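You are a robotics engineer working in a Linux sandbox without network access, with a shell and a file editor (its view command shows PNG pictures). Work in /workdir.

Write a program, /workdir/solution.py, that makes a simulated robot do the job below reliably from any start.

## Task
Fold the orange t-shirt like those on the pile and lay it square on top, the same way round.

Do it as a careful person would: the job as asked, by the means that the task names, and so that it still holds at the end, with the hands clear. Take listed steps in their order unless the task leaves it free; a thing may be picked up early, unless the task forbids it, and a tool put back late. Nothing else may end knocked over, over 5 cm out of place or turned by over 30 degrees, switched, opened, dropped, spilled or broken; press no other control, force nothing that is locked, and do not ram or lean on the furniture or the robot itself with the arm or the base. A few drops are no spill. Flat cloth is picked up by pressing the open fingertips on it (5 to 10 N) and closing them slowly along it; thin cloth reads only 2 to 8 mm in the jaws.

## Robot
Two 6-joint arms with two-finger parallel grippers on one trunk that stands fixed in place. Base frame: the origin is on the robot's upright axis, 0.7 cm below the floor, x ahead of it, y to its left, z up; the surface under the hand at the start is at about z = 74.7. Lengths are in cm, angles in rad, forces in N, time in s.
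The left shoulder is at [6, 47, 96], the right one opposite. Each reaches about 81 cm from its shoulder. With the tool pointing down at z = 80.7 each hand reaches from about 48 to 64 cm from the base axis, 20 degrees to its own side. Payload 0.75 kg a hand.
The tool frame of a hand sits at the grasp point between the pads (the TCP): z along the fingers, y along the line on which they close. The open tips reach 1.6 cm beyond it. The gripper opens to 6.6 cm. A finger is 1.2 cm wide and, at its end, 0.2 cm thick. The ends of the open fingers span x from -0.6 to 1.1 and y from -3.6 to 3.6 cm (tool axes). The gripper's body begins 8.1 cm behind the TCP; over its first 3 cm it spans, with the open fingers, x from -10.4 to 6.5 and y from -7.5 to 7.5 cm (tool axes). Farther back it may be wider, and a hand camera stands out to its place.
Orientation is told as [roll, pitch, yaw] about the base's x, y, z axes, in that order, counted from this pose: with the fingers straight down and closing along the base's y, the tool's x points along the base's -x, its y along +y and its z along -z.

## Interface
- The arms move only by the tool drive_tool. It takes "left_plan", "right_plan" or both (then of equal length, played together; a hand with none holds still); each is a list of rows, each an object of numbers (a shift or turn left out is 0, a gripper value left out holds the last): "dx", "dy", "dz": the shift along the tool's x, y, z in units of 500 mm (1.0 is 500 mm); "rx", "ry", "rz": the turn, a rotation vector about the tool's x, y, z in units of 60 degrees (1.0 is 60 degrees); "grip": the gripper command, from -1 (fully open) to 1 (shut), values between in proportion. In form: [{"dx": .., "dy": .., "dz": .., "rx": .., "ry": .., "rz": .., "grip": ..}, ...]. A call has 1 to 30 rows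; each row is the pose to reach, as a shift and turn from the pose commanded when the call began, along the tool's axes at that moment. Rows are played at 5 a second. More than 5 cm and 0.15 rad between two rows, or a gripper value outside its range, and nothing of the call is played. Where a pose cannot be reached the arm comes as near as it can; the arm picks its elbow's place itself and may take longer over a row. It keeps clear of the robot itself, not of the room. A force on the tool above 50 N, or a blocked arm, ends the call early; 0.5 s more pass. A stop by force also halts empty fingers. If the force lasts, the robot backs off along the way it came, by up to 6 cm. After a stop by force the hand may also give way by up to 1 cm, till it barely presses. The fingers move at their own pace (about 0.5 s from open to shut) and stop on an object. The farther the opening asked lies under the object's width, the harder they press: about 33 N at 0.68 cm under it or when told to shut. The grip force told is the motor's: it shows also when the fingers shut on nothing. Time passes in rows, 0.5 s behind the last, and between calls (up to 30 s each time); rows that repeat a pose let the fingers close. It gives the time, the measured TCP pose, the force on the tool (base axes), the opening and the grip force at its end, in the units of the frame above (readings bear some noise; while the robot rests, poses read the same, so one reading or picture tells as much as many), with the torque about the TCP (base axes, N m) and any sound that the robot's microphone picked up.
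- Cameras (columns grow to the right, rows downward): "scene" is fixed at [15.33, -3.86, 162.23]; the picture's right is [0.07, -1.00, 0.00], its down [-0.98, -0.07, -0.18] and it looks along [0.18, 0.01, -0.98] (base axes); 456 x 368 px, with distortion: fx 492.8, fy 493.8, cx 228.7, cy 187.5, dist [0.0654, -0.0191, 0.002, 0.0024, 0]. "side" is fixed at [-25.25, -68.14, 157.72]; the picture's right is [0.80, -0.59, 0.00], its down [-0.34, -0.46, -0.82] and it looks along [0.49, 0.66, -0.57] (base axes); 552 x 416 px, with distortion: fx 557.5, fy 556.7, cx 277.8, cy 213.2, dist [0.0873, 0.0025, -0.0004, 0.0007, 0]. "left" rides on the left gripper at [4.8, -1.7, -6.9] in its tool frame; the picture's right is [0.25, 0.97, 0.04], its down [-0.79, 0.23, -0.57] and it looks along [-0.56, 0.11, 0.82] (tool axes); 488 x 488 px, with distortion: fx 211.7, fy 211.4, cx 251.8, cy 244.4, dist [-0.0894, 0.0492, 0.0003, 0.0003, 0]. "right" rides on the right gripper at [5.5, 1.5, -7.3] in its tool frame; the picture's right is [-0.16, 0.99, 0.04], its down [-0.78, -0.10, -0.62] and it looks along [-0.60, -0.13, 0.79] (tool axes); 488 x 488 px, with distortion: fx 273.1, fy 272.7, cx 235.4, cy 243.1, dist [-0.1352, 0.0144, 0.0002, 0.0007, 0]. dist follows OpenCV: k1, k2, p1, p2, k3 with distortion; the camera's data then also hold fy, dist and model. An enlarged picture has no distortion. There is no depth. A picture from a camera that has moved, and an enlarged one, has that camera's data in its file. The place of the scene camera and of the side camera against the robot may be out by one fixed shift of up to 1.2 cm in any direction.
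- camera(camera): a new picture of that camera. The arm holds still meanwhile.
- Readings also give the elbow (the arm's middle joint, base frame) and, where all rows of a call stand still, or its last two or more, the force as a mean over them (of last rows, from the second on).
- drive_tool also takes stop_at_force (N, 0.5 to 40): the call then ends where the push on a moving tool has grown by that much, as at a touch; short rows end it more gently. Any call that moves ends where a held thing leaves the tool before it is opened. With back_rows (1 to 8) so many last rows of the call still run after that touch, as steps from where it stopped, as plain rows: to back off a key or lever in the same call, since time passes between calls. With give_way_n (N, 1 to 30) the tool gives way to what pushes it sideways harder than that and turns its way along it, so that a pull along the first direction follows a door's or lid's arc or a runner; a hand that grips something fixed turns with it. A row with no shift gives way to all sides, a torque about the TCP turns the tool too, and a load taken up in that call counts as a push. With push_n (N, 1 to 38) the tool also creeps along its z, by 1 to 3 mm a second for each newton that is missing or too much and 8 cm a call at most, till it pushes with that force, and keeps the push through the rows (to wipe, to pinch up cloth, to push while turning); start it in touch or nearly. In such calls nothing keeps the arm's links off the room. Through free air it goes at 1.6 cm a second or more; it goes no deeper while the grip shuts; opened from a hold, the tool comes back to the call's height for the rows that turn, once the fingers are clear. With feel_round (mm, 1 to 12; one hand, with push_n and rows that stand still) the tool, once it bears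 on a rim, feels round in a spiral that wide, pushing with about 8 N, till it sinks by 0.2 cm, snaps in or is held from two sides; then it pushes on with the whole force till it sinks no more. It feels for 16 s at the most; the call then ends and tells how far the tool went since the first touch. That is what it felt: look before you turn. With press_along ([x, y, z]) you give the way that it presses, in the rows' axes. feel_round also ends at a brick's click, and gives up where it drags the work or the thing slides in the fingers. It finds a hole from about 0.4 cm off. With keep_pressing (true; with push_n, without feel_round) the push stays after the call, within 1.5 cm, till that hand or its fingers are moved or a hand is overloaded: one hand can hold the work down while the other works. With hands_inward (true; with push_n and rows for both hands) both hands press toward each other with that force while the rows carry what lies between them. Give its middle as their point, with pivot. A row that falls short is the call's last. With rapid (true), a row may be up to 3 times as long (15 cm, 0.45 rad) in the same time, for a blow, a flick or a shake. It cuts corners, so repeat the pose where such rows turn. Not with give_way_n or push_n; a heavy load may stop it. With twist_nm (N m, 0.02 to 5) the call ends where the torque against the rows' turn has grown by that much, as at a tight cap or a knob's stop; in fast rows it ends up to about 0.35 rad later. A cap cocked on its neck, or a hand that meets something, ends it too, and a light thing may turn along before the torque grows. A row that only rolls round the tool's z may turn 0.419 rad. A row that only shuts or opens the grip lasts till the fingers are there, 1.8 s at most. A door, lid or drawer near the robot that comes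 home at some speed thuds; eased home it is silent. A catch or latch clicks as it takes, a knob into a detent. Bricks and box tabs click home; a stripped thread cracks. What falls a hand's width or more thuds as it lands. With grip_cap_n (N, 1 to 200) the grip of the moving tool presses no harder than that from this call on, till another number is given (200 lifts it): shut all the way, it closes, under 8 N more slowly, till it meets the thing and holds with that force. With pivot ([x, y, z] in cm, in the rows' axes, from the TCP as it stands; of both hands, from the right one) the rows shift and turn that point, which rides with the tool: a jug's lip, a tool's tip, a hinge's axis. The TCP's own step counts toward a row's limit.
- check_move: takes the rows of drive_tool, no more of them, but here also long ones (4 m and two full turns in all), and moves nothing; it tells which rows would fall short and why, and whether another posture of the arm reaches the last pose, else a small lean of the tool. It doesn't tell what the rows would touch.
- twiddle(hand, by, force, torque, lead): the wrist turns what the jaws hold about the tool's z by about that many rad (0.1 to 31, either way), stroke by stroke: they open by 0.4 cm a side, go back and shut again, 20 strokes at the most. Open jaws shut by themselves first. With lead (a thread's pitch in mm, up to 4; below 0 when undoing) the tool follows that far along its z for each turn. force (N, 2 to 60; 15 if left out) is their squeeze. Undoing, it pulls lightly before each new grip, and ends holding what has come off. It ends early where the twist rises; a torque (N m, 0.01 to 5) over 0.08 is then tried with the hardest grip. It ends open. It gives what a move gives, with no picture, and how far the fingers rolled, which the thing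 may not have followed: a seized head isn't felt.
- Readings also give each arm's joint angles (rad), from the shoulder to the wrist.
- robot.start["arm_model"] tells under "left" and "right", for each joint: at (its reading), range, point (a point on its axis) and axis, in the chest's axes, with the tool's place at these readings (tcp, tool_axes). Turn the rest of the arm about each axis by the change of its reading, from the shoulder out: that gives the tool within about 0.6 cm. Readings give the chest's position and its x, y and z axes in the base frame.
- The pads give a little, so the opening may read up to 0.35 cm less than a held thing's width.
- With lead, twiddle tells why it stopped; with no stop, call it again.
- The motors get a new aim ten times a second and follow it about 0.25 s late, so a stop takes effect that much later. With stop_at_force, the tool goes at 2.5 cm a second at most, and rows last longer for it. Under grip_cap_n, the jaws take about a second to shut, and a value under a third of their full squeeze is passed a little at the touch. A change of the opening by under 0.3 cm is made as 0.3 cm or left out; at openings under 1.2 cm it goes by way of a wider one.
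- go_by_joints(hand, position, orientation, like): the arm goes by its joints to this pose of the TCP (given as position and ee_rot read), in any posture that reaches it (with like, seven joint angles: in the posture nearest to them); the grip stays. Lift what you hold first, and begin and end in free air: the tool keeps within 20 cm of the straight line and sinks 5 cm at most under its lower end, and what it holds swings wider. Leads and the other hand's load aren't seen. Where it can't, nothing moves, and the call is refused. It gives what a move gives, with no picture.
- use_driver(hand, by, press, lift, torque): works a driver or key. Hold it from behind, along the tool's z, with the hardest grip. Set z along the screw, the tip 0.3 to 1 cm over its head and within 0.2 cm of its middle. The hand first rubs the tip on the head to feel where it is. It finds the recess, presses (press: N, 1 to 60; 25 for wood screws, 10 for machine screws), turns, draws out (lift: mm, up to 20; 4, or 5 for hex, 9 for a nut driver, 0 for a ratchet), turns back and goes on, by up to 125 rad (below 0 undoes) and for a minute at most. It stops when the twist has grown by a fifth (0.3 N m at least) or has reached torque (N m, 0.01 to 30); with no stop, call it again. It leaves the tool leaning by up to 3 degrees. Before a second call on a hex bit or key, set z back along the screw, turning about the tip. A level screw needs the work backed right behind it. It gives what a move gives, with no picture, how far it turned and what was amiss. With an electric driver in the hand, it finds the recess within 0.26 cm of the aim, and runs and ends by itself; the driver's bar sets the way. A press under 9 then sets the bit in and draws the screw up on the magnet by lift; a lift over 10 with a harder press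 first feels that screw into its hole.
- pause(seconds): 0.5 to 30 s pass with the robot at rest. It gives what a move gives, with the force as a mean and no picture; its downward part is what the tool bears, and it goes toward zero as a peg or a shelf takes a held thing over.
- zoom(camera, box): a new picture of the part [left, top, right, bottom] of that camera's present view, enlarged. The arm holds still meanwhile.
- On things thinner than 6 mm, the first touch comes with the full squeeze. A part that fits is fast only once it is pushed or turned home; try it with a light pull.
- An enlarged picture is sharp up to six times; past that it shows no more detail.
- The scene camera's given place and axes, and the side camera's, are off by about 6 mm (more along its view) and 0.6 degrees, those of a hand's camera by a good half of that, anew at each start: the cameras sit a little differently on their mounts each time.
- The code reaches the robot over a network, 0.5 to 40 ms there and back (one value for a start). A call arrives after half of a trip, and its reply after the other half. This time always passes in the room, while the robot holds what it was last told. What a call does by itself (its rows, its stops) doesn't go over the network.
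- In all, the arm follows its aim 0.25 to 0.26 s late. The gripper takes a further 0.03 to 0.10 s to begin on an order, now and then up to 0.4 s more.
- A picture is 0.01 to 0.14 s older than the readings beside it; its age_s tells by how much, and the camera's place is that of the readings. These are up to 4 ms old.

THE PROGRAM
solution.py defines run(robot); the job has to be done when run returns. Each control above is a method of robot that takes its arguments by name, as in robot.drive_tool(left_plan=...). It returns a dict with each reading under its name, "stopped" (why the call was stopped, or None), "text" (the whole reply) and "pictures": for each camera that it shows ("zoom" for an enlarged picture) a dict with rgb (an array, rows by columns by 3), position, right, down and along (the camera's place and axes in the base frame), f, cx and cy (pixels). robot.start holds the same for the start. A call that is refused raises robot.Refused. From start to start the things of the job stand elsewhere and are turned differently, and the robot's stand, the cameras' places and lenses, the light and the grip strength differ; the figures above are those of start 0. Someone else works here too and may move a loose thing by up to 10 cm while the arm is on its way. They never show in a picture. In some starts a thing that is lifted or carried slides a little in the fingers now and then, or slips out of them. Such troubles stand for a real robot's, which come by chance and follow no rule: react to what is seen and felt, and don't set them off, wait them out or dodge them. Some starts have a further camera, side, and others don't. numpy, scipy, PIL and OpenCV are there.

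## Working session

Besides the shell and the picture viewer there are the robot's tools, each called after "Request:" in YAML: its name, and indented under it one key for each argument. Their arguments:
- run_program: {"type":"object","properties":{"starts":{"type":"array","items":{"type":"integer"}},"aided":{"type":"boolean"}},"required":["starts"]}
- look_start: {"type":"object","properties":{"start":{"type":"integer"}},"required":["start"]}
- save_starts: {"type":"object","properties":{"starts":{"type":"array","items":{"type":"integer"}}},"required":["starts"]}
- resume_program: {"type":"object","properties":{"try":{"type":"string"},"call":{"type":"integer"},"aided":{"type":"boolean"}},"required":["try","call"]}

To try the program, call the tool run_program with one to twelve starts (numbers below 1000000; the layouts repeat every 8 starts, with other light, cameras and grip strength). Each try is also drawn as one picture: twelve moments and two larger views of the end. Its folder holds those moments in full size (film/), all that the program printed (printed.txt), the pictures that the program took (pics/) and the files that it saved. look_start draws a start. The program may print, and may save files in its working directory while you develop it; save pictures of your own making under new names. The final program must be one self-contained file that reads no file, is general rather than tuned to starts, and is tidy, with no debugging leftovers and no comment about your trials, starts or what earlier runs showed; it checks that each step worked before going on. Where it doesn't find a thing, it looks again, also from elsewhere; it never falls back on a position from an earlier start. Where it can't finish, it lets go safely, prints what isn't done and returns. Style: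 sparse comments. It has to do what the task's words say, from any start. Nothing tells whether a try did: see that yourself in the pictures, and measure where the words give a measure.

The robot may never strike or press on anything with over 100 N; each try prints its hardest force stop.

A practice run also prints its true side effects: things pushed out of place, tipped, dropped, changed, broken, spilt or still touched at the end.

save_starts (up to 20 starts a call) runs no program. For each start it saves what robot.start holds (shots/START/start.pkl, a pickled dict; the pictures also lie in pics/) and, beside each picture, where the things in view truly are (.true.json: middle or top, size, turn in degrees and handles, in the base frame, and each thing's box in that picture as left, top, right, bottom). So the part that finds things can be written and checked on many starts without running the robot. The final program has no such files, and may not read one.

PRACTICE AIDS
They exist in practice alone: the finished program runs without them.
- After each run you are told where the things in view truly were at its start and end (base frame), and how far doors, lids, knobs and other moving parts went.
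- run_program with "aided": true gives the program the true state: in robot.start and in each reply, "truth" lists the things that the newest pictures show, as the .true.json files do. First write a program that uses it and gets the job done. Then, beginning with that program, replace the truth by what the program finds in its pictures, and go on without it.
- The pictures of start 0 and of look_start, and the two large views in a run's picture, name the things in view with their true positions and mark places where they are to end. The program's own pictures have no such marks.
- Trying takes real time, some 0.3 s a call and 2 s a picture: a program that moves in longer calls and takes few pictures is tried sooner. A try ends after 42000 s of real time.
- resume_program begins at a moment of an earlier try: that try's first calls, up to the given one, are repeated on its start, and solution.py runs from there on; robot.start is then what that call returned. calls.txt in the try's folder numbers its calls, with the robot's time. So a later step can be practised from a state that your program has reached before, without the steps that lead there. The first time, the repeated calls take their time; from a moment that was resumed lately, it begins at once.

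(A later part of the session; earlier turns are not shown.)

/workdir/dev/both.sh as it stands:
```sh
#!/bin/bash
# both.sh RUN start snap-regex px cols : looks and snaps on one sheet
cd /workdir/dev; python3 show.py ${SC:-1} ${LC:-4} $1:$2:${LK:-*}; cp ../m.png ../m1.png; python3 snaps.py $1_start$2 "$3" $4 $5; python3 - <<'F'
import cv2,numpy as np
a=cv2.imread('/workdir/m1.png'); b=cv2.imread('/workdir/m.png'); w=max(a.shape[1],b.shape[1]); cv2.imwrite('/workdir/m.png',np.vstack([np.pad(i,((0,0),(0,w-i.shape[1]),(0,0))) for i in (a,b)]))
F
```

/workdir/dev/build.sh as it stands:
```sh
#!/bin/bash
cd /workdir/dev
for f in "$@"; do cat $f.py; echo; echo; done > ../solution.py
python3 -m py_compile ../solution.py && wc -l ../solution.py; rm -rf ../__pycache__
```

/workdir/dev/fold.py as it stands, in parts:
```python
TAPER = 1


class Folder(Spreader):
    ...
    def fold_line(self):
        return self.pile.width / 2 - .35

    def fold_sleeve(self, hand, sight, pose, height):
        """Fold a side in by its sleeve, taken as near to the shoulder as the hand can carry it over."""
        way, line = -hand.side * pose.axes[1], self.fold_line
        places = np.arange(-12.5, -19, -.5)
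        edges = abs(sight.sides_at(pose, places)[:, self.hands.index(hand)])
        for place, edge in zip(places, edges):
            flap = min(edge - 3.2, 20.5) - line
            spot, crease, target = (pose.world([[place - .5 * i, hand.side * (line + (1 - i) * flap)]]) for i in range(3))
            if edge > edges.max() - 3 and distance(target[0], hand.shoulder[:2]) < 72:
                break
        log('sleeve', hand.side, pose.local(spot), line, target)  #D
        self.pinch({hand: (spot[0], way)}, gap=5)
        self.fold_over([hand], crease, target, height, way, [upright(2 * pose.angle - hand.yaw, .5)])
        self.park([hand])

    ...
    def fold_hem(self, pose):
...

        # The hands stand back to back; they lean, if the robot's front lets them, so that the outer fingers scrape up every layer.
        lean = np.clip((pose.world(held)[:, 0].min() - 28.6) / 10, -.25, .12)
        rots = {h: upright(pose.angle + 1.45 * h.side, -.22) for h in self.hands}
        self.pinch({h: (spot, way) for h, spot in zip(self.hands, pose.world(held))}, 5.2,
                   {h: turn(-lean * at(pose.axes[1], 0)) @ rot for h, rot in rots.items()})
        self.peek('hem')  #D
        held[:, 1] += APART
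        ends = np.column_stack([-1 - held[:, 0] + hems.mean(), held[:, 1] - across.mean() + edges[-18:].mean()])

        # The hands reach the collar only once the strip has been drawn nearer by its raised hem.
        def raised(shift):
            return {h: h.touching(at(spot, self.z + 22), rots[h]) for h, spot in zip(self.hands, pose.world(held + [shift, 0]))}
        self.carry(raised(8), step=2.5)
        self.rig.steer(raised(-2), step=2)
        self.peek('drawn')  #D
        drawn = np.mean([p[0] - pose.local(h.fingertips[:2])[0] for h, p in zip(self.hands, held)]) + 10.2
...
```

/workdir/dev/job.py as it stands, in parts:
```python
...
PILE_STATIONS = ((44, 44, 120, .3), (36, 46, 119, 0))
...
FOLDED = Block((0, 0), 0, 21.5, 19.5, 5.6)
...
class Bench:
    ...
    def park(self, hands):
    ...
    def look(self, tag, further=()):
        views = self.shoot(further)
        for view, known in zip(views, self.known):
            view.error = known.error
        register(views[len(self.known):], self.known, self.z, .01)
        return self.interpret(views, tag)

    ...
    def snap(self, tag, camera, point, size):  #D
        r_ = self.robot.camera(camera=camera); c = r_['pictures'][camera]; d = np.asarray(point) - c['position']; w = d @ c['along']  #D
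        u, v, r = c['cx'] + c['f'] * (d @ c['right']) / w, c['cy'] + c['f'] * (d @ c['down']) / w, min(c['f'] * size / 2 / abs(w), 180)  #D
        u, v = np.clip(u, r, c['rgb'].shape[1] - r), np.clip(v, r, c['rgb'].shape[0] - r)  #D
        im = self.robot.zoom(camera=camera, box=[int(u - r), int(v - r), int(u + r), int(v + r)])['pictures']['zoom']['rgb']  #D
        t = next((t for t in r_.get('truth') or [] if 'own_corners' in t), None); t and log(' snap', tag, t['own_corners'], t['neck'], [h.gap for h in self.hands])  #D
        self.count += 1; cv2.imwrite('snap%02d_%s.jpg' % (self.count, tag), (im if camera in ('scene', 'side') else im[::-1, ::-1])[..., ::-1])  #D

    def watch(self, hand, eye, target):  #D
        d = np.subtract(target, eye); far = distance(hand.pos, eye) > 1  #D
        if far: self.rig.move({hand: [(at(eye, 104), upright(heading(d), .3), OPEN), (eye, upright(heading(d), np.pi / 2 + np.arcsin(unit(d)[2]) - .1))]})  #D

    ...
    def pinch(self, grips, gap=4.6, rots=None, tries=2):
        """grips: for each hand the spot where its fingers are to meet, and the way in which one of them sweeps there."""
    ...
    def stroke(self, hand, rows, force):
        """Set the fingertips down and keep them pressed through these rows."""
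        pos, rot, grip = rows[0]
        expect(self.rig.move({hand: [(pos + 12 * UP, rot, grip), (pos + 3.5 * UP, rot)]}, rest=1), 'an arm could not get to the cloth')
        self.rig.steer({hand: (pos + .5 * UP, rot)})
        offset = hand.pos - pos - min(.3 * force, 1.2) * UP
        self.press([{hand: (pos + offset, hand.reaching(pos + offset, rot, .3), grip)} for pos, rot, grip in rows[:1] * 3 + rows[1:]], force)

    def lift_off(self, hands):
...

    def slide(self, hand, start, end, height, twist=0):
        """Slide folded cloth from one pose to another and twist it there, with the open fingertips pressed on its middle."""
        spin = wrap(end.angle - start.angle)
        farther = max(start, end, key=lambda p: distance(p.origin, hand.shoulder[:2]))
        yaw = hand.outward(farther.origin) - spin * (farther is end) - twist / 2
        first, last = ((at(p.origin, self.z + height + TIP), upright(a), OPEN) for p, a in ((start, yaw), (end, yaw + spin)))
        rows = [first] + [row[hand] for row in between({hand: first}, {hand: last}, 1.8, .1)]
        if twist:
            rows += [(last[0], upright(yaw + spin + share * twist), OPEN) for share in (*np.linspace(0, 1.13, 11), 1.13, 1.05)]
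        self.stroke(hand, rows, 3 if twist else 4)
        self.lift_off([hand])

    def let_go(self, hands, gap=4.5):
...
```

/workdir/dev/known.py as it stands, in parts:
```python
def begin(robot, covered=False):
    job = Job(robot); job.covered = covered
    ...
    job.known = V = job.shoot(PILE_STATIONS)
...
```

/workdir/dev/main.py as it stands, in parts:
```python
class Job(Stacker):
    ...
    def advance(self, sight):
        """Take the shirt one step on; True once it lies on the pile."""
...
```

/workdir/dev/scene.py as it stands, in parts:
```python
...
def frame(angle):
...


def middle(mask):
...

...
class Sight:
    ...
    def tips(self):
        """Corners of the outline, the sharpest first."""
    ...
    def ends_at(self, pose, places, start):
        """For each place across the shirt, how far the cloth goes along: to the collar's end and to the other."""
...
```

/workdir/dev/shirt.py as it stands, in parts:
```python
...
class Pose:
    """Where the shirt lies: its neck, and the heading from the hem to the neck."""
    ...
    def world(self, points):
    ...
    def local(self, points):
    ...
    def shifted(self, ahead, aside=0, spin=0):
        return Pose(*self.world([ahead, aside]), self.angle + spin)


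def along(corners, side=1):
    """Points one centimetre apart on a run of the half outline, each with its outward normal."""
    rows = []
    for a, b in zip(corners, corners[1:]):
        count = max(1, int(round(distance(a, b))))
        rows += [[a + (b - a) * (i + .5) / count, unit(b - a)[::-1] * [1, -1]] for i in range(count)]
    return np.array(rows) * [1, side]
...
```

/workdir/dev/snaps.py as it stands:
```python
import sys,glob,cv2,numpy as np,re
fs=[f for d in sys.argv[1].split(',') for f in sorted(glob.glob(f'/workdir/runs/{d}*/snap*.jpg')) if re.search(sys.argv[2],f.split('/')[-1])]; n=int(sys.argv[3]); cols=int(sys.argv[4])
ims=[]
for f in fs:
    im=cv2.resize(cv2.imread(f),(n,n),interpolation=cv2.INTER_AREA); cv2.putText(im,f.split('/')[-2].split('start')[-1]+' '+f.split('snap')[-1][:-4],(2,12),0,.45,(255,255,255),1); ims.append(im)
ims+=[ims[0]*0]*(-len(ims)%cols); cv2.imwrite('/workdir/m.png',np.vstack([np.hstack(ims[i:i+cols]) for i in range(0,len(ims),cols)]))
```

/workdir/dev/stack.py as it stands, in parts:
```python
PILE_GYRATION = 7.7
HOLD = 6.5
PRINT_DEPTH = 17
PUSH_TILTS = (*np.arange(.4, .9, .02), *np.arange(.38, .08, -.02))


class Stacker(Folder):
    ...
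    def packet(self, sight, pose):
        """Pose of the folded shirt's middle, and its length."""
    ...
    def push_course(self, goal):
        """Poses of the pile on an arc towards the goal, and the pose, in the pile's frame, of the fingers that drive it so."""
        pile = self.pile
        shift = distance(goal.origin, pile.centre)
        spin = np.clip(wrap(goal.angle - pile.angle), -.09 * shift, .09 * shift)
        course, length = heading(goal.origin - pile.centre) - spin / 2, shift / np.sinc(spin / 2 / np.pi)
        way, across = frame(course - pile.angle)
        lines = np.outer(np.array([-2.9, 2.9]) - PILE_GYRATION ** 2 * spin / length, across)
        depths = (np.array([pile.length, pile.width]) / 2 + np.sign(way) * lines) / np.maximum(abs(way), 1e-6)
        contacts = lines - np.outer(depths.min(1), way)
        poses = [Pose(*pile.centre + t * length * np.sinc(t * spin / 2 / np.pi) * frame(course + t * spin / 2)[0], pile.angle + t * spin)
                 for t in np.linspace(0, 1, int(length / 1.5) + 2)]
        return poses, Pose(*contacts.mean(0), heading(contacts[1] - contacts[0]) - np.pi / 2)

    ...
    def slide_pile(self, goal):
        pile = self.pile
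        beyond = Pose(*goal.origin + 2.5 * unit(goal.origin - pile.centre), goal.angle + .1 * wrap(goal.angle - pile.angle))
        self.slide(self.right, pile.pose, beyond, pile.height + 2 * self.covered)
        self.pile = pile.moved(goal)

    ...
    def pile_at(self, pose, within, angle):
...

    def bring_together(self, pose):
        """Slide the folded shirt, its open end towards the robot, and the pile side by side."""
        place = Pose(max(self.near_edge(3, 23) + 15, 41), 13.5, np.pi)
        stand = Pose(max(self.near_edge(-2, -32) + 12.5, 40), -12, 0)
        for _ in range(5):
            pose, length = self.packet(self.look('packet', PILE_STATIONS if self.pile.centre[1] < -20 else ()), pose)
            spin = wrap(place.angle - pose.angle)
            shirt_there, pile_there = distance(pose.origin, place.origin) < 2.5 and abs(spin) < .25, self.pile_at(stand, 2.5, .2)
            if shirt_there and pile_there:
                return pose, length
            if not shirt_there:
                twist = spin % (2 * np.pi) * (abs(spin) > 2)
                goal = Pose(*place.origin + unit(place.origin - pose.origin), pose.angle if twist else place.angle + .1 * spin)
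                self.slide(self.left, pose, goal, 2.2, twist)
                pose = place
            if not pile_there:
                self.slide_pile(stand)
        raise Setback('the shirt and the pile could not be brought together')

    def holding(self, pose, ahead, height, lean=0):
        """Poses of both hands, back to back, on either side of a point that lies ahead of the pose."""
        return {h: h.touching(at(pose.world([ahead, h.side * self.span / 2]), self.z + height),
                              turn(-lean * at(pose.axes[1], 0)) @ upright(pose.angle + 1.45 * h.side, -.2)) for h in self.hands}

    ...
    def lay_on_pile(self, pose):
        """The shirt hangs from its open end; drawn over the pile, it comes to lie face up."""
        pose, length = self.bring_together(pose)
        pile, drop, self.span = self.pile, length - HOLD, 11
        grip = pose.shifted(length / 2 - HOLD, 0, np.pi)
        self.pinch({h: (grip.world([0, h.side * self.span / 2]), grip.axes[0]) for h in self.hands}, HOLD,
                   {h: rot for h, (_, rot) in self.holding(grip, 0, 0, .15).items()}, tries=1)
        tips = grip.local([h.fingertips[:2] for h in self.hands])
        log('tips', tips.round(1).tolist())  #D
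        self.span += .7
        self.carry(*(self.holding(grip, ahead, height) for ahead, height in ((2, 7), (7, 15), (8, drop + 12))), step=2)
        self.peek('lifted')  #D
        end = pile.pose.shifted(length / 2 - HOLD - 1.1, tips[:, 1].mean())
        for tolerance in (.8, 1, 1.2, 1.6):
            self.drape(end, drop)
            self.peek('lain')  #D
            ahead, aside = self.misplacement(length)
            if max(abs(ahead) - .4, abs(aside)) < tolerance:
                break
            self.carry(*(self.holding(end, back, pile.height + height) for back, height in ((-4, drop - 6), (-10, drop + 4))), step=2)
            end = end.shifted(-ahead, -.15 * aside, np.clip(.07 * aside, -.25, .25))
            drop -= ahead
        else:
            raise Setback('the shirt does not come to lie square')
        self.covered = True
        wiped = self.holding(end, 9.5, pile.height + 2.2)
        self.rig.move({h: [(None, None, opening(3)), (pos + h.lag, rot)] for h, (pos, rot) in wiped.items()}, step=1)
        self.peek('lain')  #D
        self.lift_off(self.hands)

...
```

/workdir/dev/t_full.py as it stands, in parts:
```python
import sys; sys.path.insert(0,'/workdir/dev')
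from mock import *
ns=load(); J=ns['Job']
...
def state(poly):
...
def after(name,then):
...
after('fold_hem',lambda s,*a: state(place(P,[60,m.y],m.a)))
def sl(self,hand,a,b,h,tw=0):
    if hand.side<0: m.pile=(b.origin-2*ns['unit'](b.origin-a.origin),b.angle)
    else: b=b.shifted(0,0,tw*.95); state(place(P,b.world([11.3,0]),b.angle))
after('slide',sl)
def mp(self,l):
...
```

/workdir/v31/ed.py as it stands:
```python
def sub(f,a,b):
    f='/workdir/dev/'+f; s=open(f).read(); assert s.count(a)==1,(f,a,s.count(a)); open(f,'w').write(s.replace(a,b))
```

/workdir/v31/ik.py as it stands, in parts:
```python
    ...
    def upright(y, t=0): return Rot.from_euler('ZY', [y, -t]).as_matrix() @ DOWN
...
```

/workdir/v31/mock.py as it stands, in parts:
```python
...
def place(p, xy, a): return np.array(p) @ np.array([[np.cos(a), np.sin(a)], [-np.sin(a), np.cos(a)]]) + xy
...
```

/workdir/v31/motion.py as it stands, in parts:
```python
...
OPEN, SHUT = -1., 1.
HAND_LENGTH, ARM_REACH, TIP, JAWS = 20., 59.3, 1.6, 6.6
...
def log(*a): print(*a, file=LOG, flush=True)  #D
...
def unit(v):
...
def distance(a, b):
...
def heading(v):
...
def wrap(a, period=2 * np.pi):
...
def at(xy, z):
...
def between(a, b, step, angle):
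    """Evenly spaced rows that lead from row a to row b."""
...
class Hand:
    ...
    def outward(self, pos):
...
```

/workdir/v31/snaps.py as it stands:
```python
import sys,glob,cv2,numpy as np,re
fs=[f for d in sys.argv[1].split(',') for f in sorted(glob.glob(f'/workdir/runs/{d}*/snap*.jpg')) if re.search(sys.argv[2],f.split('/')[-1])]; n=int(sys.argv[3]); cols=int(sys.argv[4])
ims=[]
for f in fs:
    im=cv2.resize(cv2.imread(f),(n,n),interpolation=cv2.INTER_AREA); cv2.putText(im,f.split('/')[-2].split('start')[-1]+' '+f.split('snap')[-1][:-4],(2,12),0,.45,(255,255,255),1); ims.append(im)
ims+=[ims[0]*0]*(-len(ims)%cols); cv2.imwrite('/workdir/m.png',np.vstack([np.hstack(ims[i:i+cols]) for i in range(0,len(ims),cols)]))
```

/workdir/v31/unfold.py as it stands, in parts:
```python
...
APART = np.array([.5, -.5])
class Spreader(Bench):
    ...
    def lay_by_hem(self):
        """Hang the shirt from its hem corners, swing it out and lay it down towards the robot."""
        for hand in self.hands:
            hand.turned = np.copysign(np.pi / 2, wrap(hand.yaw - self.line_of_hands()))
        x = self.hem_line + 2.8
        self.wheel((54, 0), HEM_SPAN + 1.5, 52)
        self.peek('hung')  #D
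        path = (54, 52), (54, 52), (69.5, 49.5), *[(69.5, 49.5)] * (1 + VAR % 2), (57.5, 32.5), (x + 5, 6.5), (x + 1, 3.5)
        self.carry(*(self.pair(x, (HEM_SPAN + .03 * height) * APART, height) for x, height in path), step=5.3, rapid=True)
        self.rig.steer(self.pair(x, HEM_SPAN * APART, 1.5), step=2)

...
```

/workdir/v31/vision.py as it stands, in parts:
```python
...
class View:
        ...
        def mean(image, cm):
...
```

```bash
cd /workdir/dev; mkdir -p ../v4 && cp *.py ../v4/; cat > /tmp/e.py <<'EOF'
import sys; sys.path.insert(0,'/workdir/dev')
from ed import sub
# arcs
sub('shirt.py','''        return Pose(*self.world([ahead, aside]), self.angle + spin)
''','''        return Pose(*self.world([ahead, aside]), self.angle + spin)

    def arc(self, goal, spin):
        """Poses on the arc that leads to a point while turning by spin, its heading in their frame, and its curvature."""
        course, length = heading(goal - self.origin) - spin / 2, distance(goal, self.origin) / np.sinc(spin / 2 / np.pi)
        poses = [Pose(*self.origin + t * length * np.sinc(t * spin / 2 / np.pi) * frame(course + t * spin / 2)[0], self.angle + t * spin)
                 for t in np.linspace(0, 1, int(max(length / 1.5, abs(spin) / .11)) + 2)]
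        return poses, course - self.angle, spin / max(length, .1)
''')
sub('job.py','''    def slide(self, hand, start, end, height, twist=0):
        """Slide folded cloth from one pose to another and twist it there, with the open fingertips pressed on its middle."""
        spin = wrap(end.angle - start.angle)
        farther = max(start, end, key=lambda p: distance(p.origin, hand.shoulder[:2]))
        yaw = hand.outward(farther.origin) - spin * (farther is end) - twist / 2
        first, last = ((at(p.origin, self.z + height + TIP), upright(a), OPEN) for p, a in ((start, yaw), (end, yaw + spin)))
        rows = [first] + [row[hand] for row in between({hand: first}, {hand: last}, 1.8, .1)]
        if twist:
            rows += [(last[0], upright(yaw + spin + share * twist), OPEN) for share in (*np.linspace(0, 1.13, 11), 1.13, 1.05)]
        self.stroke(hand, rows, 3 if twist else 4)
        self.lift_off([hand])
''','''    def slide(self, hand, poses, height, force):
        """Slide folded cloth with the open fingertips, pressed on it and led through these poses."""
        farthest = max(poses, key=lambda p: distance(p.origin, hand.shoulder[:2]))
        yaw = hand.outward(farthest.origin) - farthest.angle
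        stages = [{hand: (at(p.origin, self.z + height + TIP), upright(yaw + p.angle), OPEN)} for p in poses]
        rows = stages[:1] + [row for a, b in zip(stages, stages[1:]) for row in between(a, b, 2, .12)]
        self.stroke(hand, [row[hand] for row in rows[:28]], force)
        self.lift_off([hand])
''')
sub('stack.py','''        course, length = heading(goal.origin - pile.centre) - spin / 2, shift / np.sinc(spin / 2 / np.pi)
        way, across = frame(course - pile.angle)
        lines = np.outer(np.array([-2.9, 2.9]) - PILE_GYRATION ** 2 * spin / length, across)
''','''        poses, course, curvature = pile.pose.arc(goal.origin, spin)
        way, across = frame(course)
        lines = np.outer(np.array([-2.9, 2.9]) - GYRATION ** 2 * curvature, across)
''')
sub('stack.py','''        poses = [Pose(*pile.centre + t * length * np.sinc(t * spin / 2 / np.pi) * frame(course + t * spin / 2)[0], pile.angle + t * spin)
                 for t in np.linspace(0, 1, int(length / 1.5) + 2)]
''','')
sub('stack.py','''PILE_GYRATION = 7.7
HOLD = 6.5
PRINT_DEPTH = 17
''','''GYRATION = 7.7
HOLD = 4.4
SHOULDER_SPAN = 13
PRINT_DEPTH = 15.2
''')
sub('stack.py','self.slide(self.right, pile.pose, beyond, pile.height + 2 * self.covered)','self.slide(self.right, [pile.pose, beyond], pile.height + 2 * self.covered, 4)')
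sub('stack.py','''    def bring_together(self, pose):''','''    def tow(self, pose, goal, spin):
        """Draw the folded shirt along an arc by its leading edge, so that it turns without wrinkling."""
        poses, course, curvature = pose.arc(goal, spin)
        aside = np.clip(-GYRATION ** 2 * curvature, -6.3, 6.3)
        spot = np.array([np.sqrt(7 ** 2 - aside ** 2), aside]) @ frame(course)
        poses.append(poses[-1].shifted(*pose.local(poses[1].origin), poses[1].angle - pose.angle))
        log('tow', pose.origin, round(np.degrees(pose.angle)), 'to', goal, round(np.degrees(pose.angle + spin)), 'spot', spot, len(poses))  #D
        self.slide(self.left, [p.shifted(*spot) for p in poses], 2.2, 3)
        return poses[-2]

    def bring_together(self, pose):''')
sub('stack.py','''        for _ in range(5):
            pose, length = self.packet(self.look('packet', PILE_STATIONS if self.pile.centre[1] < -20 else ()), pose)
            spin = wrap(place.angle - pose.angle)
            shirt_there, pile_there = distance(pose.origin, place.origin) < 2.5 and abs(spin) < .25, self.pile_at(stand, 2.5, .2)
            if shirt_there and pile_there:
                return pose, length
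            if not shirt_there:
                twist = spin % (2 * np.pi) * (abs(spin) > 2)
                goal = Pose(*place.origin + unit(place.origin - pose.origin), pose.angle if twist else place.angle + .1 * spin)
                self.slide(self.left, pose, goal, 2.2, twist)
                pose = place
''','''        for _ in range(7):
            sight = self.look('packet', PILE_STATIONS if self.pile.centre[1] < -20 else ())
            pose, length = self.packet(sight, pose)
            spin = wrap(place.angle - pose.angle + 1) - 1
            shirt_there, pile_there = distance(pose.origin, place.origin) < 3.2 and abs(spin) < .25, self.pile_at(stand, 2.5, .2)
            if shirt_there and pile_there:
                return sight, pose, length
            if spin < -2.1:
                pose = self.tow(pose, place.world([-10, -6]), spin + np.pi / 2)
            elif not shirt_there:
                pose = self.tow(pose, place.origin, spin)
''')
sub('stack.py','h.side * self.span / 2]), self.z + height)','h.side * SHOULDER_SPAN / 2]), self.z + height)')
sub('stack.py','''        pose, length = self.bring_together(pose)
        pile, drop, self.span = self.pile, length - HOLD, 11
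        grip = pose.shifted(length / 2 - HOLD, 0, np.pi)
        self.pinch({h: (grip.world([0, h.side * self.span / 2]), grip.axes[0]) for h in self.hands}, HOLD,
''','''        sight, pose, length = self.bring_together(pose)
        held = sight.ends_at(pose, SHOULDER_SPAN * APART, 0)[:, 0] - HOLD
        pile, drop = self.pile, length / 2 + held.mean()
        grip = pose.shifted(held.mean(), 0, np.pi)
        log('held', held)  #D
        self.pinch({h: (grip.world([0, h.side * (SHOULDER_SPAN / 2 + .4)]), grip.axes[0]) for h in self.hands}, HOLD + 1.4,
''')
sub('stack.py','''        self.span += .7
''','''        self.snap('shut', 'left', self.left.fingertips, 14); self.snap('shut', 'right', self.right.fingertips, 14)  #D
''')
sub('stack.py','end = pile.pose.shifted(length / 2 - HOLD - 1.1, tips[:, 1].mean())','end = pile.pose.shifted(held.mean() - .3, tips[:, 1].mean())')
sub('stack.py','wiped = self.holding(end, 9.5, pile.height + 2.2)','wiped = self.holding(end, 7, pile.height + 2.2)')
sub('fold.py','TAPER = 1\n','TAPER = 1.6\n')
sub('fold.py','return self.pile.width / 2 - .35','return (self.pile.width + FOLDED.width) / 4 - .45')
sub('fold.py','place - .5 * i','place - .3 * i')
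sub('fold.py','[-1 - held[:, 0] + hems.mean()','[1.1 - held[:, 0] + hems.mean()')
sub('unfold.py','''(69.5, 49.5), *[(69.5, 49.5)] * (1 + VAR % 2), (57.5''','''*[(69.5, 49.5)] * 2, (57.5''')
sub('t_full.py','''def sl(self,hand,a,b,h,tw=0):
    if hand.side<0: m.pile=(b.origin-2*ns['unit'](b.origin-a.origin),b.angle)
    else: b=b.shifted(0,0,tw*.95); state(place(P,b.world([11.3,0]),b.angle))
''','''def sl(self,hand,p,*a):
    if hand.side<0: a,b=p; m.pile=(b.origin-2*ns['unit'](b.origin-a.origin),b.angle)
def tw(self,p,g,spin): b=ns['Pose'](*g,p.angle+.8*spin); state(place(P,b.world([11.3,0]),b.angle))
after('tow',tw)
''')
EOF
python3 /tmp/e.py; grep -h "^VAR\|^BODY\|^DO open" ../runs/041_*/log.txt | awk '/^VAR/{printf "\n%s %s: ", $3, $2%2} /^DO open/{f=1} /^BODY/{if(f){print "   " $0}; f=0}' | cut -c1-150; ./build.sh motion vision scene shirt job unfold fold stack main; time python3 t_full.py 15; grep -v '^  [lr] ' /tmp/mock/log.txt | cut -c1-150 | tail -32
```

```text
/workdir/runs/041_start80 1:    BODY [28.31 -0.08] 0 fit 1.00 surplus 0 [25.51 21.71] [1.14 0.51] [3.77 3.37] False
   BODY [25.19  0.07] 3 fit 0.99 surplus 1 [21.36 22.06] [-2.07 -2.14] [3.77 3.5 ] False
   BODY [25.2  -0.11] -2 fit 1.00 surplus 0 [25.74 22.82] [-1.76 -2.23] [3.6  3.37] False

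/workdir/runs/041_start81 0:    BODY [27.05  0.09] 3 fit 1.00 surplus 0 [20.07 26.59] [-2.37 -2.3 ] [2.73 3.07] False
   BODY [25.48  0.41] -4 fit 1.00 surplus 0 [24.6  25.74] [-1.04 -1.97] [3.87 2.97] False

/workdir/runs/041_start82 0:    BODY [45.96 27.26] -100 fit 0.70 surplus 9 [17.15 12.79] [17.18 13.82] [-3.57  2.83] False
   BODY [31.08  0.01] 0 fit 1.00 surplus 0 [24.87 22.49] [1.07 0.53] [3.9 3. ] False
   BODY [31.19 -0.13] 1 fit 1.00 surplus 0 [24.54 23.09] [1.62 0.7 ] [4.1  2.77] False
   BODY [31.2   1.77] 0 fit 0.99 surplus 0 [19.06 21.33] [2.56 2.38] [3.67 2.97] False
   BODY [29.3   0.49] 2 fit 0.94 surplus 9 [23.83 20.21] [3.95 3.76] [2.73 1.9 ] False
   BODY [30.98  0.23] 0 fit 1.00 surplus 0 [22.53 23.47] [1.79 0.61] [3.4 2.7] False

/workdir/runs/041_start83 1:    BODY [42.31 19.03] -126 fit 0.64 surplus 0 [22.84  7.37] [ 1.45 11.22] [-4.3   0.03] True
   BODY [25.11  0.47] 0 fit 0.95 surplus 0 [22.38 24.02] [-1.12 -0.88] [4.27 4.1 ] False

/workdir/runs/041_start84 0:    BODY [27.4  -0.28] 3 fit 1.00 surplus 0 [21.1  21.34] [-0.82 -0.75] [2.67 2.77] False
   BODY [29.42  0.  ] 2 fit 1.00 surplus 0 [23.83 27.05] [1.5  0.65] [3.53 2.73] False
   BODY [27.74  1.26] -3 fit 1.00 surplus 0 [20.35 20.39] [ 0.21 -0.18] [3.57 2.77] False

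/workdir/runs/041_start85 1:    BODY [30.41 -1.12] -1 fit 1.00 surplus 0 [25.84 19.81] [-0.03  0.03] [2.83 2.57] True
   BODY [26.7   1.12] 2 fit 1.00 surplus 0 [22.79 23.67] [-2.12 -1.19] [1.93 3.5 ] False
   BODY [25.99  0.94] 2 fit 0.99 surplus 1 [22.24 24.48] [-2.15 -1.67] [3.5  3.93] False

/workdir/runs/041_start86 1:    BODY [25.27  0.26] 1 fit 0.95 surplus 0 [23.28 19.73] [-2.22 -0.65] [1.93 3.17] False
   BODY [27.94 -0.32] 5 fit 0.90 surplus 2 [18.62 21.7 ] [0.43 1.56] [2.53 3.4 ] False
   BODY [26.49  0.25] 2 fit 1.00 surplus 0 [19.14 21.2 ] [-2.38 -1.45] [2.33 3.4 ] False
   BODY [27.71  0.3 ] 1 fit 1.00 surplus 0 [23.56 20.8 ] [0.83 0.79] [3.97 5.73] False

/workdir/runs/041_start87 0:    BODY [26.54  0.29] 3 fit 1.00 surplus 0 [24.5  20.85] [-1.3  -2.21] [3.3 2.8] False
   BODY [26.19  0.27] 0 fit 1.00 surplus 0 [26.27 26.53] [-2.45 -2.33] [2.93 3.57] False

/workdir/runs/041_start88 0:    BODY [26.36  0.52] 5 fit 1.00 surplus 0 [20.22 19.65] [-1.25 -1.2 ] [3.57 3.63] False
   BODY [26.55  0.99] 0 fit 1.00 surplus 0 [22.28 21.71] [-1.51 -0.76] [1.8 3.3] False

/workdir/runs/041_start89 0:    BODY [24.53  0.11] -1 fit 1.00 surplus 0 [25.43 26.38] [-1.89 -1.67] [3.2 3.4] False

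/workdir/runs/041_start91 0:    BODY [25.79  0.32] 5 fit 1.00 surplus 0 [19.3  20.91] [-1.9 -1.2] [2.5  3.33] False
   BODY [26.22  0.59] 2 fit 1.00 surplus 0 [19.44 20.14] [-2.2  -1.64] [2.43 3.13] False

/workdir/runs/041_start95 1:    BODY [29.28  0.5 ] 2 fit 1.00 surplus 0 [24.42 22.72] [0.25 0.65] [4.   4.17] False
   BODY [27.46  0.31] 0 fit 1.00 surplus 0 [22.13 20.2 ] [0.65 1.07] [2.97 3.7 ] False
   BODY [27.62  1.02] 1 fit 1.00 surplus 0 [20.19 20.79] [-1.08 -0.85] [2.67 3.1 ] False
1515 ../solution.py
layout 1
layout 5
 slabs []
packet [41.71 13.65] -175.5646927823355 size 22.2 19.1 fill 0.94 [[10.1, 11.9, 11.4, 10.8, 10.8, 11.3, 11.8, 10.1], [-10.6, -10.6, -10.7, -10.6, -10.6
held [5.8 5.8]
pinch left [34.9  20.04] 4 [-9. 10. 86.]
pinch right [35.96  6.28] 4 [  9.  10. -77.]
tips [[-0.1, 7.1], [-0.1, -7.1]]
 snap shut [] [49, 39, 0] [0.4, 0.4]
 snap shut [] [49, 39, 0] [0.4, 0.4]
 snap lifted [] [49, 39, 0] [0.4, 0.4]
 snap above [] [49, 39, 0] [0.4, 0.4]
 snap lain [] [49, 39, 0] [0.4, 0.4]
LOOK 24 lain area 400 [] [49, 39, 0] 0.5 real 119
 slabs []
overhang [[0.1, 0.1, 0.1, 0.1], [-0.0, -0.0, -0.0, -0.0], [-0.3, -0.2, -0.3, -0.3], [0.9, 0.9, 0.9, 0.9]] lime [[-4.2, 0.2]]
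 snap above [] [49, 39, 0] [0.4, 0.4]
 snap lain [] [49, 39, 0] [0.4, 0.4]
LOOK 27 lain area 400 [] [49, 39, 0] 0.5 real 120
 slabs []
overhang [[0.1, 0.1, 0.1, 0.1], [-0.0, -0.0, -0.0, -0.0], [-0.3, -0.2, -0.3, -0.3], [0.9, 0.9, 0.9, 0.9]] lime [[-4.2, 0.2]]
 snap lain [] [49, 39, 0] [3.0, 3.0]
follow 0.9748490945674044 21.5074062479614 19.226394696451262 5.686695698851061
LOOK 29 top area 0 [] [49, 39, 0] 0.5 real 123
 slabs []
overhang [[-0.1, -0.1, -0.1, -0.1], [-0.6, -0.6, -0.6, -0.6], [-0.3, -0.3, -0.3, -0.3], [-0.1, -0.1, 0.0, -0.1]] lime [[-4.2, 0.2], [-3.9, 1.5], [-4.0
push [ 39.77 -11.52] 0 to [ 53.78 -19.67] -2 fingers [-10.77   6.17] 0 12 right 12
follow 0.9727272727272728 21.45697257709248 19.26257987000994 5.658003516242373
pile [ 53.74 -19.64] -2 [21.54 19.29  5.58]
LOOK 30 pushed area 0 [] [49, 39, 0] 0.5 real 127
 slabs []
home [ 53.78 -19.67] -1.94101085716911
DONE
real 127.57920837402344
real	2m8.271s
user	2m56.458s
sys	0m1.402s
```

```bash
cd /workdir/dev; cat > exp.py <<'EOF'
def main(robot):
    job, sight = begin(robot); L, R = job.hands; rig = job.rig; z = job.z
    job.hem_lays = 1
    job.advance(sight)
    job.snap('end', 'scene', at(job.pile.centre, z + 7), 32)
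    job.park([R]); job.watch(L, (44, 20, 88), at(job.pile.centre, z + 6)); job.snap('end', 'left', at(job.pile.centre, z + 6), 32)
EOF
./build.sh motion vision scene shirt job unfold fold stack main known shim exp
```

```text
1549 ../solution.py
```

Request:
resume_program:
  try: "041_start91"
  call: 197
  aided: true

```text
start 91: the program ran to its end; ended at 458 s after 241 calls; force stops 0; side effects: tee pile was pushed out of place; class tee is still touched; picture: runs/046_start91/film.png
truly, at the start (base frame, cm): orange t-shirt middle [43.2, -4.3, 77.4], its own corners (two of the hem, then the upper outer ends) [[35.9, -6.6, 74.2], [41.8, -4.7, 75.2], [45.5, -12.7, 74.1], [37.5, 5.4, 74.1]], the middle of its top edge [54.5, -9.6, 74.7], 17% lying open; folded orange t-shirt middle [47.0, -44.6, 78.9]; folded orange t-shirt middle [46.4, -44.6, 76.9]
truly, at the end (base frame, cm): orange t-shirt middle [35.6, -1.8, 78.6], its own corners (two of the hem, then the upper outer ends) [[45.3, -12.7, 80.0], [43.5, -15.3, 81.2], [37.0, -0.6, 75.9], [34.9, 9.7, 76.8]], the middle of its top edge [30.2, 11.0, 74.4], 25% lying open; folded orange t-shirt middle [40.3, -11.2, 78.5]; folded orange t-shirt middle [40.7, -11.9, 76.6]; folded orange t-shirt middle [41.6, -11.4, 74.8]
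^^^^^^^^^^^^^^^^^^^^^^^^^^^^^^^^
  File "solution.py", line 752, in expect
    raise kind(trouble)
<run_path>.Setback: the print does not show on top
```

```bash
cd /workdir/dev; grep -v '^  [lr] \|slabs\|start keys\|^over ' ../runs/046_start91/log.txt | cut -c1-330; BOX=75,22,36,-22 SC=1.1 LC=6 ./both.sh 046 91 . 320 6
```

```text
VAR 12 /workdir/runs/046_start91
pile [ 46.52 -44.86] -81 [21.99 20.68  5.1 ]
LOOK 1 survey area 1628 [[26.7, -15.9, 74.8], [25.1, 14.1, 74.4], [57.6, 17.0, 74.1], [67.0, -12.6, 75.9]] [72.3, 5.4, 74.3] 0.89 real 16
BODY [25.8   0.32] 5 fit 1.00 surplus 0 [19.89 20.76] [-1.8  -1.04] [2.5  3.47] False
DO fold
sleeve 1 [[-12.5  16.7]] 9.59488922650708 [[58.93  5.83]]
pinch left [58.24 20.04] -85 [ 0. -2.  5.]
sleeve -1 [[-12.5 -16.7]] 9.59488922650708 [[59.38  0.87]]
pinch right [ 61.27 -13.22] 95 [  0. -19.   5.]
LOOK 2 half area 1032 [[28.4, -11.6, 75.8], [27.1, 15.8, 74.2], [58.5, 11.1, 76.2], [64.3, 1.5, 76.6]] [72.5, 5.6, 74.3] 0.58 real 204
half [[10.1, 10.1, 10.0, 10.0, 9.8, 9.7, 9.7], [8.8, 8.8, 9.0, 9.0, 9.1, 9.1, 9.2]] 9.59488922650708
corner 1 [[-41.66  12.87]] [[-43.5    3.12]]
pinch left [29.55 13.58] -85 [0. 0. 5.]
corner -1 [[-42.83 -11.95]] [[-43.2   -4.04]]
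pinch right [ 30.64 -11.24] 95 [0. 0. 5.]
LOOK 3 strip area 868 [[28.8, 2.4, 74.6], [26.5, 3.7, 75.6], [58.4, 11.0, 76.2], [64.3, 1.4, 76.6]] [72.4, 5.5, 74.3] 0.49 real 371
strip [73.63  4.86] 4.513114418813809 widths [16.3 16.5 17.8 18.7 19.4 19.6 19.5 19.4 19.2 19.3 19.1 19.  18.9] middles [ 0.25  0.55  0.3   0.15  0.1   0.   -0.05 -0.   -0.   -0.05 -0.05 -0.1  -0.15] hems [-48.8 -47.9]
pinch left [28.2   7.22] 5 [ 2. 13. 88.]
pinch right [29.96 -3.6 ] 5 [ -2.  13. -79.]
LOOK 4 drawn area 502 [[25.6, 2.4, 92.9], [25.8, 4.1, 98.1], [45.7, 9.8, 76.2], [52.0, 0.2, 76.5]] [59.9, 4.5, 74.3] 0.37 real 439
drawn 12.226180398681041 true 12.539936203984459 seen [-13.4 -12.9 -12.3 -12.7 -13.1 -13.3 -13.4 -13.3 -13.4 -13.4 -13.3 -13.  -12.7 -12.7 -13.5] [np.float64(22.111100685260965), np.float64(22.02036065623807)]
pile [ 46.54 -44.89] -81 [21.93 20.68  5.02]
LOOK 5 packet area 426 [[57.4, 4.0, 75.4], [61.7, 6.1, 74.1], [46.4, 9.6, 75.4], [53.9, 1.2, 75.0]] [60.3, 4.7, 74.1] 0.25 real 533
packet [49.85  2.69] 6.620780593759358 size 24.0 19.2 fill 0.92 [[10.6, 11.4, 10.9, 10.5, 12.1, 12.7, 12.8, 11.4], [-10.9, -11.1, -11.4, -11.6, -11.6, -11.3, -11.3, -11.3]] [[9.6, 9.7, 9.7, 9.7, 9.6, 9.6, 9.6, 9.3], [-9.5, -9.6, -9.6, -9.8, -9.6, -9.6, -9.7, -9.6]] ([[37.4, 10.9, 75.2], [39.9, -7.7, 76.8], [60.7, -4.7, 74.6], [6
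tow [50.54  2.77] 7 to [51.  19.5] -90 spot [-7.   0.1] 18
pile [ 40.21 -11.36] -2 [21.33 20.13  5.07]
LOOK 6 packet area 454 [[52.2, 11.8, 75.4], [54.2, 7.5, 74.2], [58.5, 22.6, 75.4], [49.7, 15.5, 75.0]] [52.8, 8.9, 74.1] 0.26 real 656
packet [51.84 19.74] -87.69282173567856 size 24.4 19.8 fill 0.94 [[11.2, 12.4, 11.4, 11.1, 12.4, 12.8, 12.7, 12.4], [-11.3, -11.6, -11.9, -12.0, -12.0, -11.8, -11.6, -11.6]] [[9.8, 9.9, 10.0, 9.9, 9.9, 9.8, 9.8, 9.9], [-9.9, -9.8, -9.9, -10.0, -10.0, -9.9, -9.8, -9.8]] ([[41.7, 30.0, 75.5], [43.4, 9.0, 74.8], [59.4, 7.8, 76.0], 
tow [51.86 19.25] -88 to [41.  13.5] -180 spot [4.87 5.03] 17
LOOK 7 packet area 440 [[33.8, 14.6, 75.1], [29.5, 12.9, 74.1], [44.3, 8.1, 75.4], [37.7, 16.9, 75.0]] [30.9, 14.0, 74.1] 0.25 real 737
packet [42.1  14.87] -179.5293560968568 size 24.6 19.0 fill 0.94 [[11.5, 12.2, 11.8, 11.3, 12.1, 12.9, 12.9, 11.9], [-11.7, -11.9, -11.9, -11.9, -11.8, -11.6, -11.6, -11.4]] [[9.5, 9.5, 9.4, 9.5, 9.4, 9.4, 9.6, 9.6], [-9.8, -9.6, -9.7, -9.7, -9.5, -9.3, -9.2, -9.1]] ([[30.1, 22.4, 75.8], [29.4, 7.6, 75.9], [53.0, 5.9, 75.2], [52
held [7.7 6.6]
pinch left [34.32 21.71] 0 [-9. 10. 82.]
pinch right [34.43  7.91] 0 [  9.  10. -81.]
tips [[0.0, 6.4], [-0.3, -5.8]]
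 snap shut [[34.8, 14.4, 75.6], [30.8, 12.9, 74.5], [44.8, 8.2, 75.4], [38.7, 16.6, 75.0]] [31.9, 14.3, 74.3] [0.35, 0.41]
 snap shut [[34.8, 14.4, 75.6], [30.8, 12.9, 74.5], [44.8, 8.2, 75.4], [38.7, 16.6, 75.0]] [31.9, 14.3, 74.3] [0.35, 0.41]
 snap lifted [[41.0, 13.8, 101.6], [39.1, 11.4, 100.5], [44.2, 7.8, 76.2], [38.5, 16.8, 75.0]] [31.9, 14.1, 74.2] [0.32, 0.41]
 snap above [[26.4, -12.2, 91.9], [24.4, -14.9, 92.5], [36.8, -0.7, 76.1], [34.7, 9.6, 77.0]] [30.2, 11.0, 74.3] [0.32, 0.41]
 snap lain [[45.3, -12.7, 80.0], [43.5, -15.3, 81.3], [37.0, -0.6, 75.9], [34.9, 9.7, 76.8]] [30.2, 11.0, 74.4] [0.32, 0.41]
LOOK 13 lain area 174 [[45.3, -12.7, 80.0], [43.5, -15.3, 81.2], [37.0, -0.6, 75.9], [34.9, 9.7, 76.8]] [30.2, 11.0, 74.4] 0.25 real 967
overhang [[6.2, 6.0, 0.4, -2.4], [-0.4, -0.2, -0.2, -0.5], [-0.8, -0.6, -0.6, -2.9], [1.1, 1.6, 1.4, 2.0]] lime []
Traceback (most recent call last):
  File "solution.py", line 1536, in run
    try: main(Shim(robot))
         ~~~~^^^^^^^^^^^^^
  File "solution.py", line 1545, in main
    job.advance(sight)
    ~~~~~~~~~~~^^^^^^^
  File "solution.py", line 1484, in advance
    self.insist(self.lay_on_pile, self.insist(self.fold_hem, body.pose))
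    ~~~~~~~~~~~^^^^^^^^^^^^^^^^^^^^^^^^^^^^^^^^^^^^^^^^^^^^^^^^^^^^^^^^^
  File "solution.py", line 1434, in insist
    return step(*arguments)
  File "solution.py", line 1367, in lay_on_pile
    ahead, aside = self.misplacement(length)
                   ~~~~~~~~~~~~~~~~~^^^^^^^^
  File "solution.py", line 1396, in misplacement
    expect(lime is not None, 'the print does not show on top')
    ~~~~~~^^^^^^^^^^^^^^^^^^^^^^^^^^^^^^^^^^^^^^^^^^^^^^^^^^^^
  File "solution.py", line 752, in expect
    raise kind(trouble)
<run_path>.Setback: the print does not show on top

real 966.9306468963623
8
```

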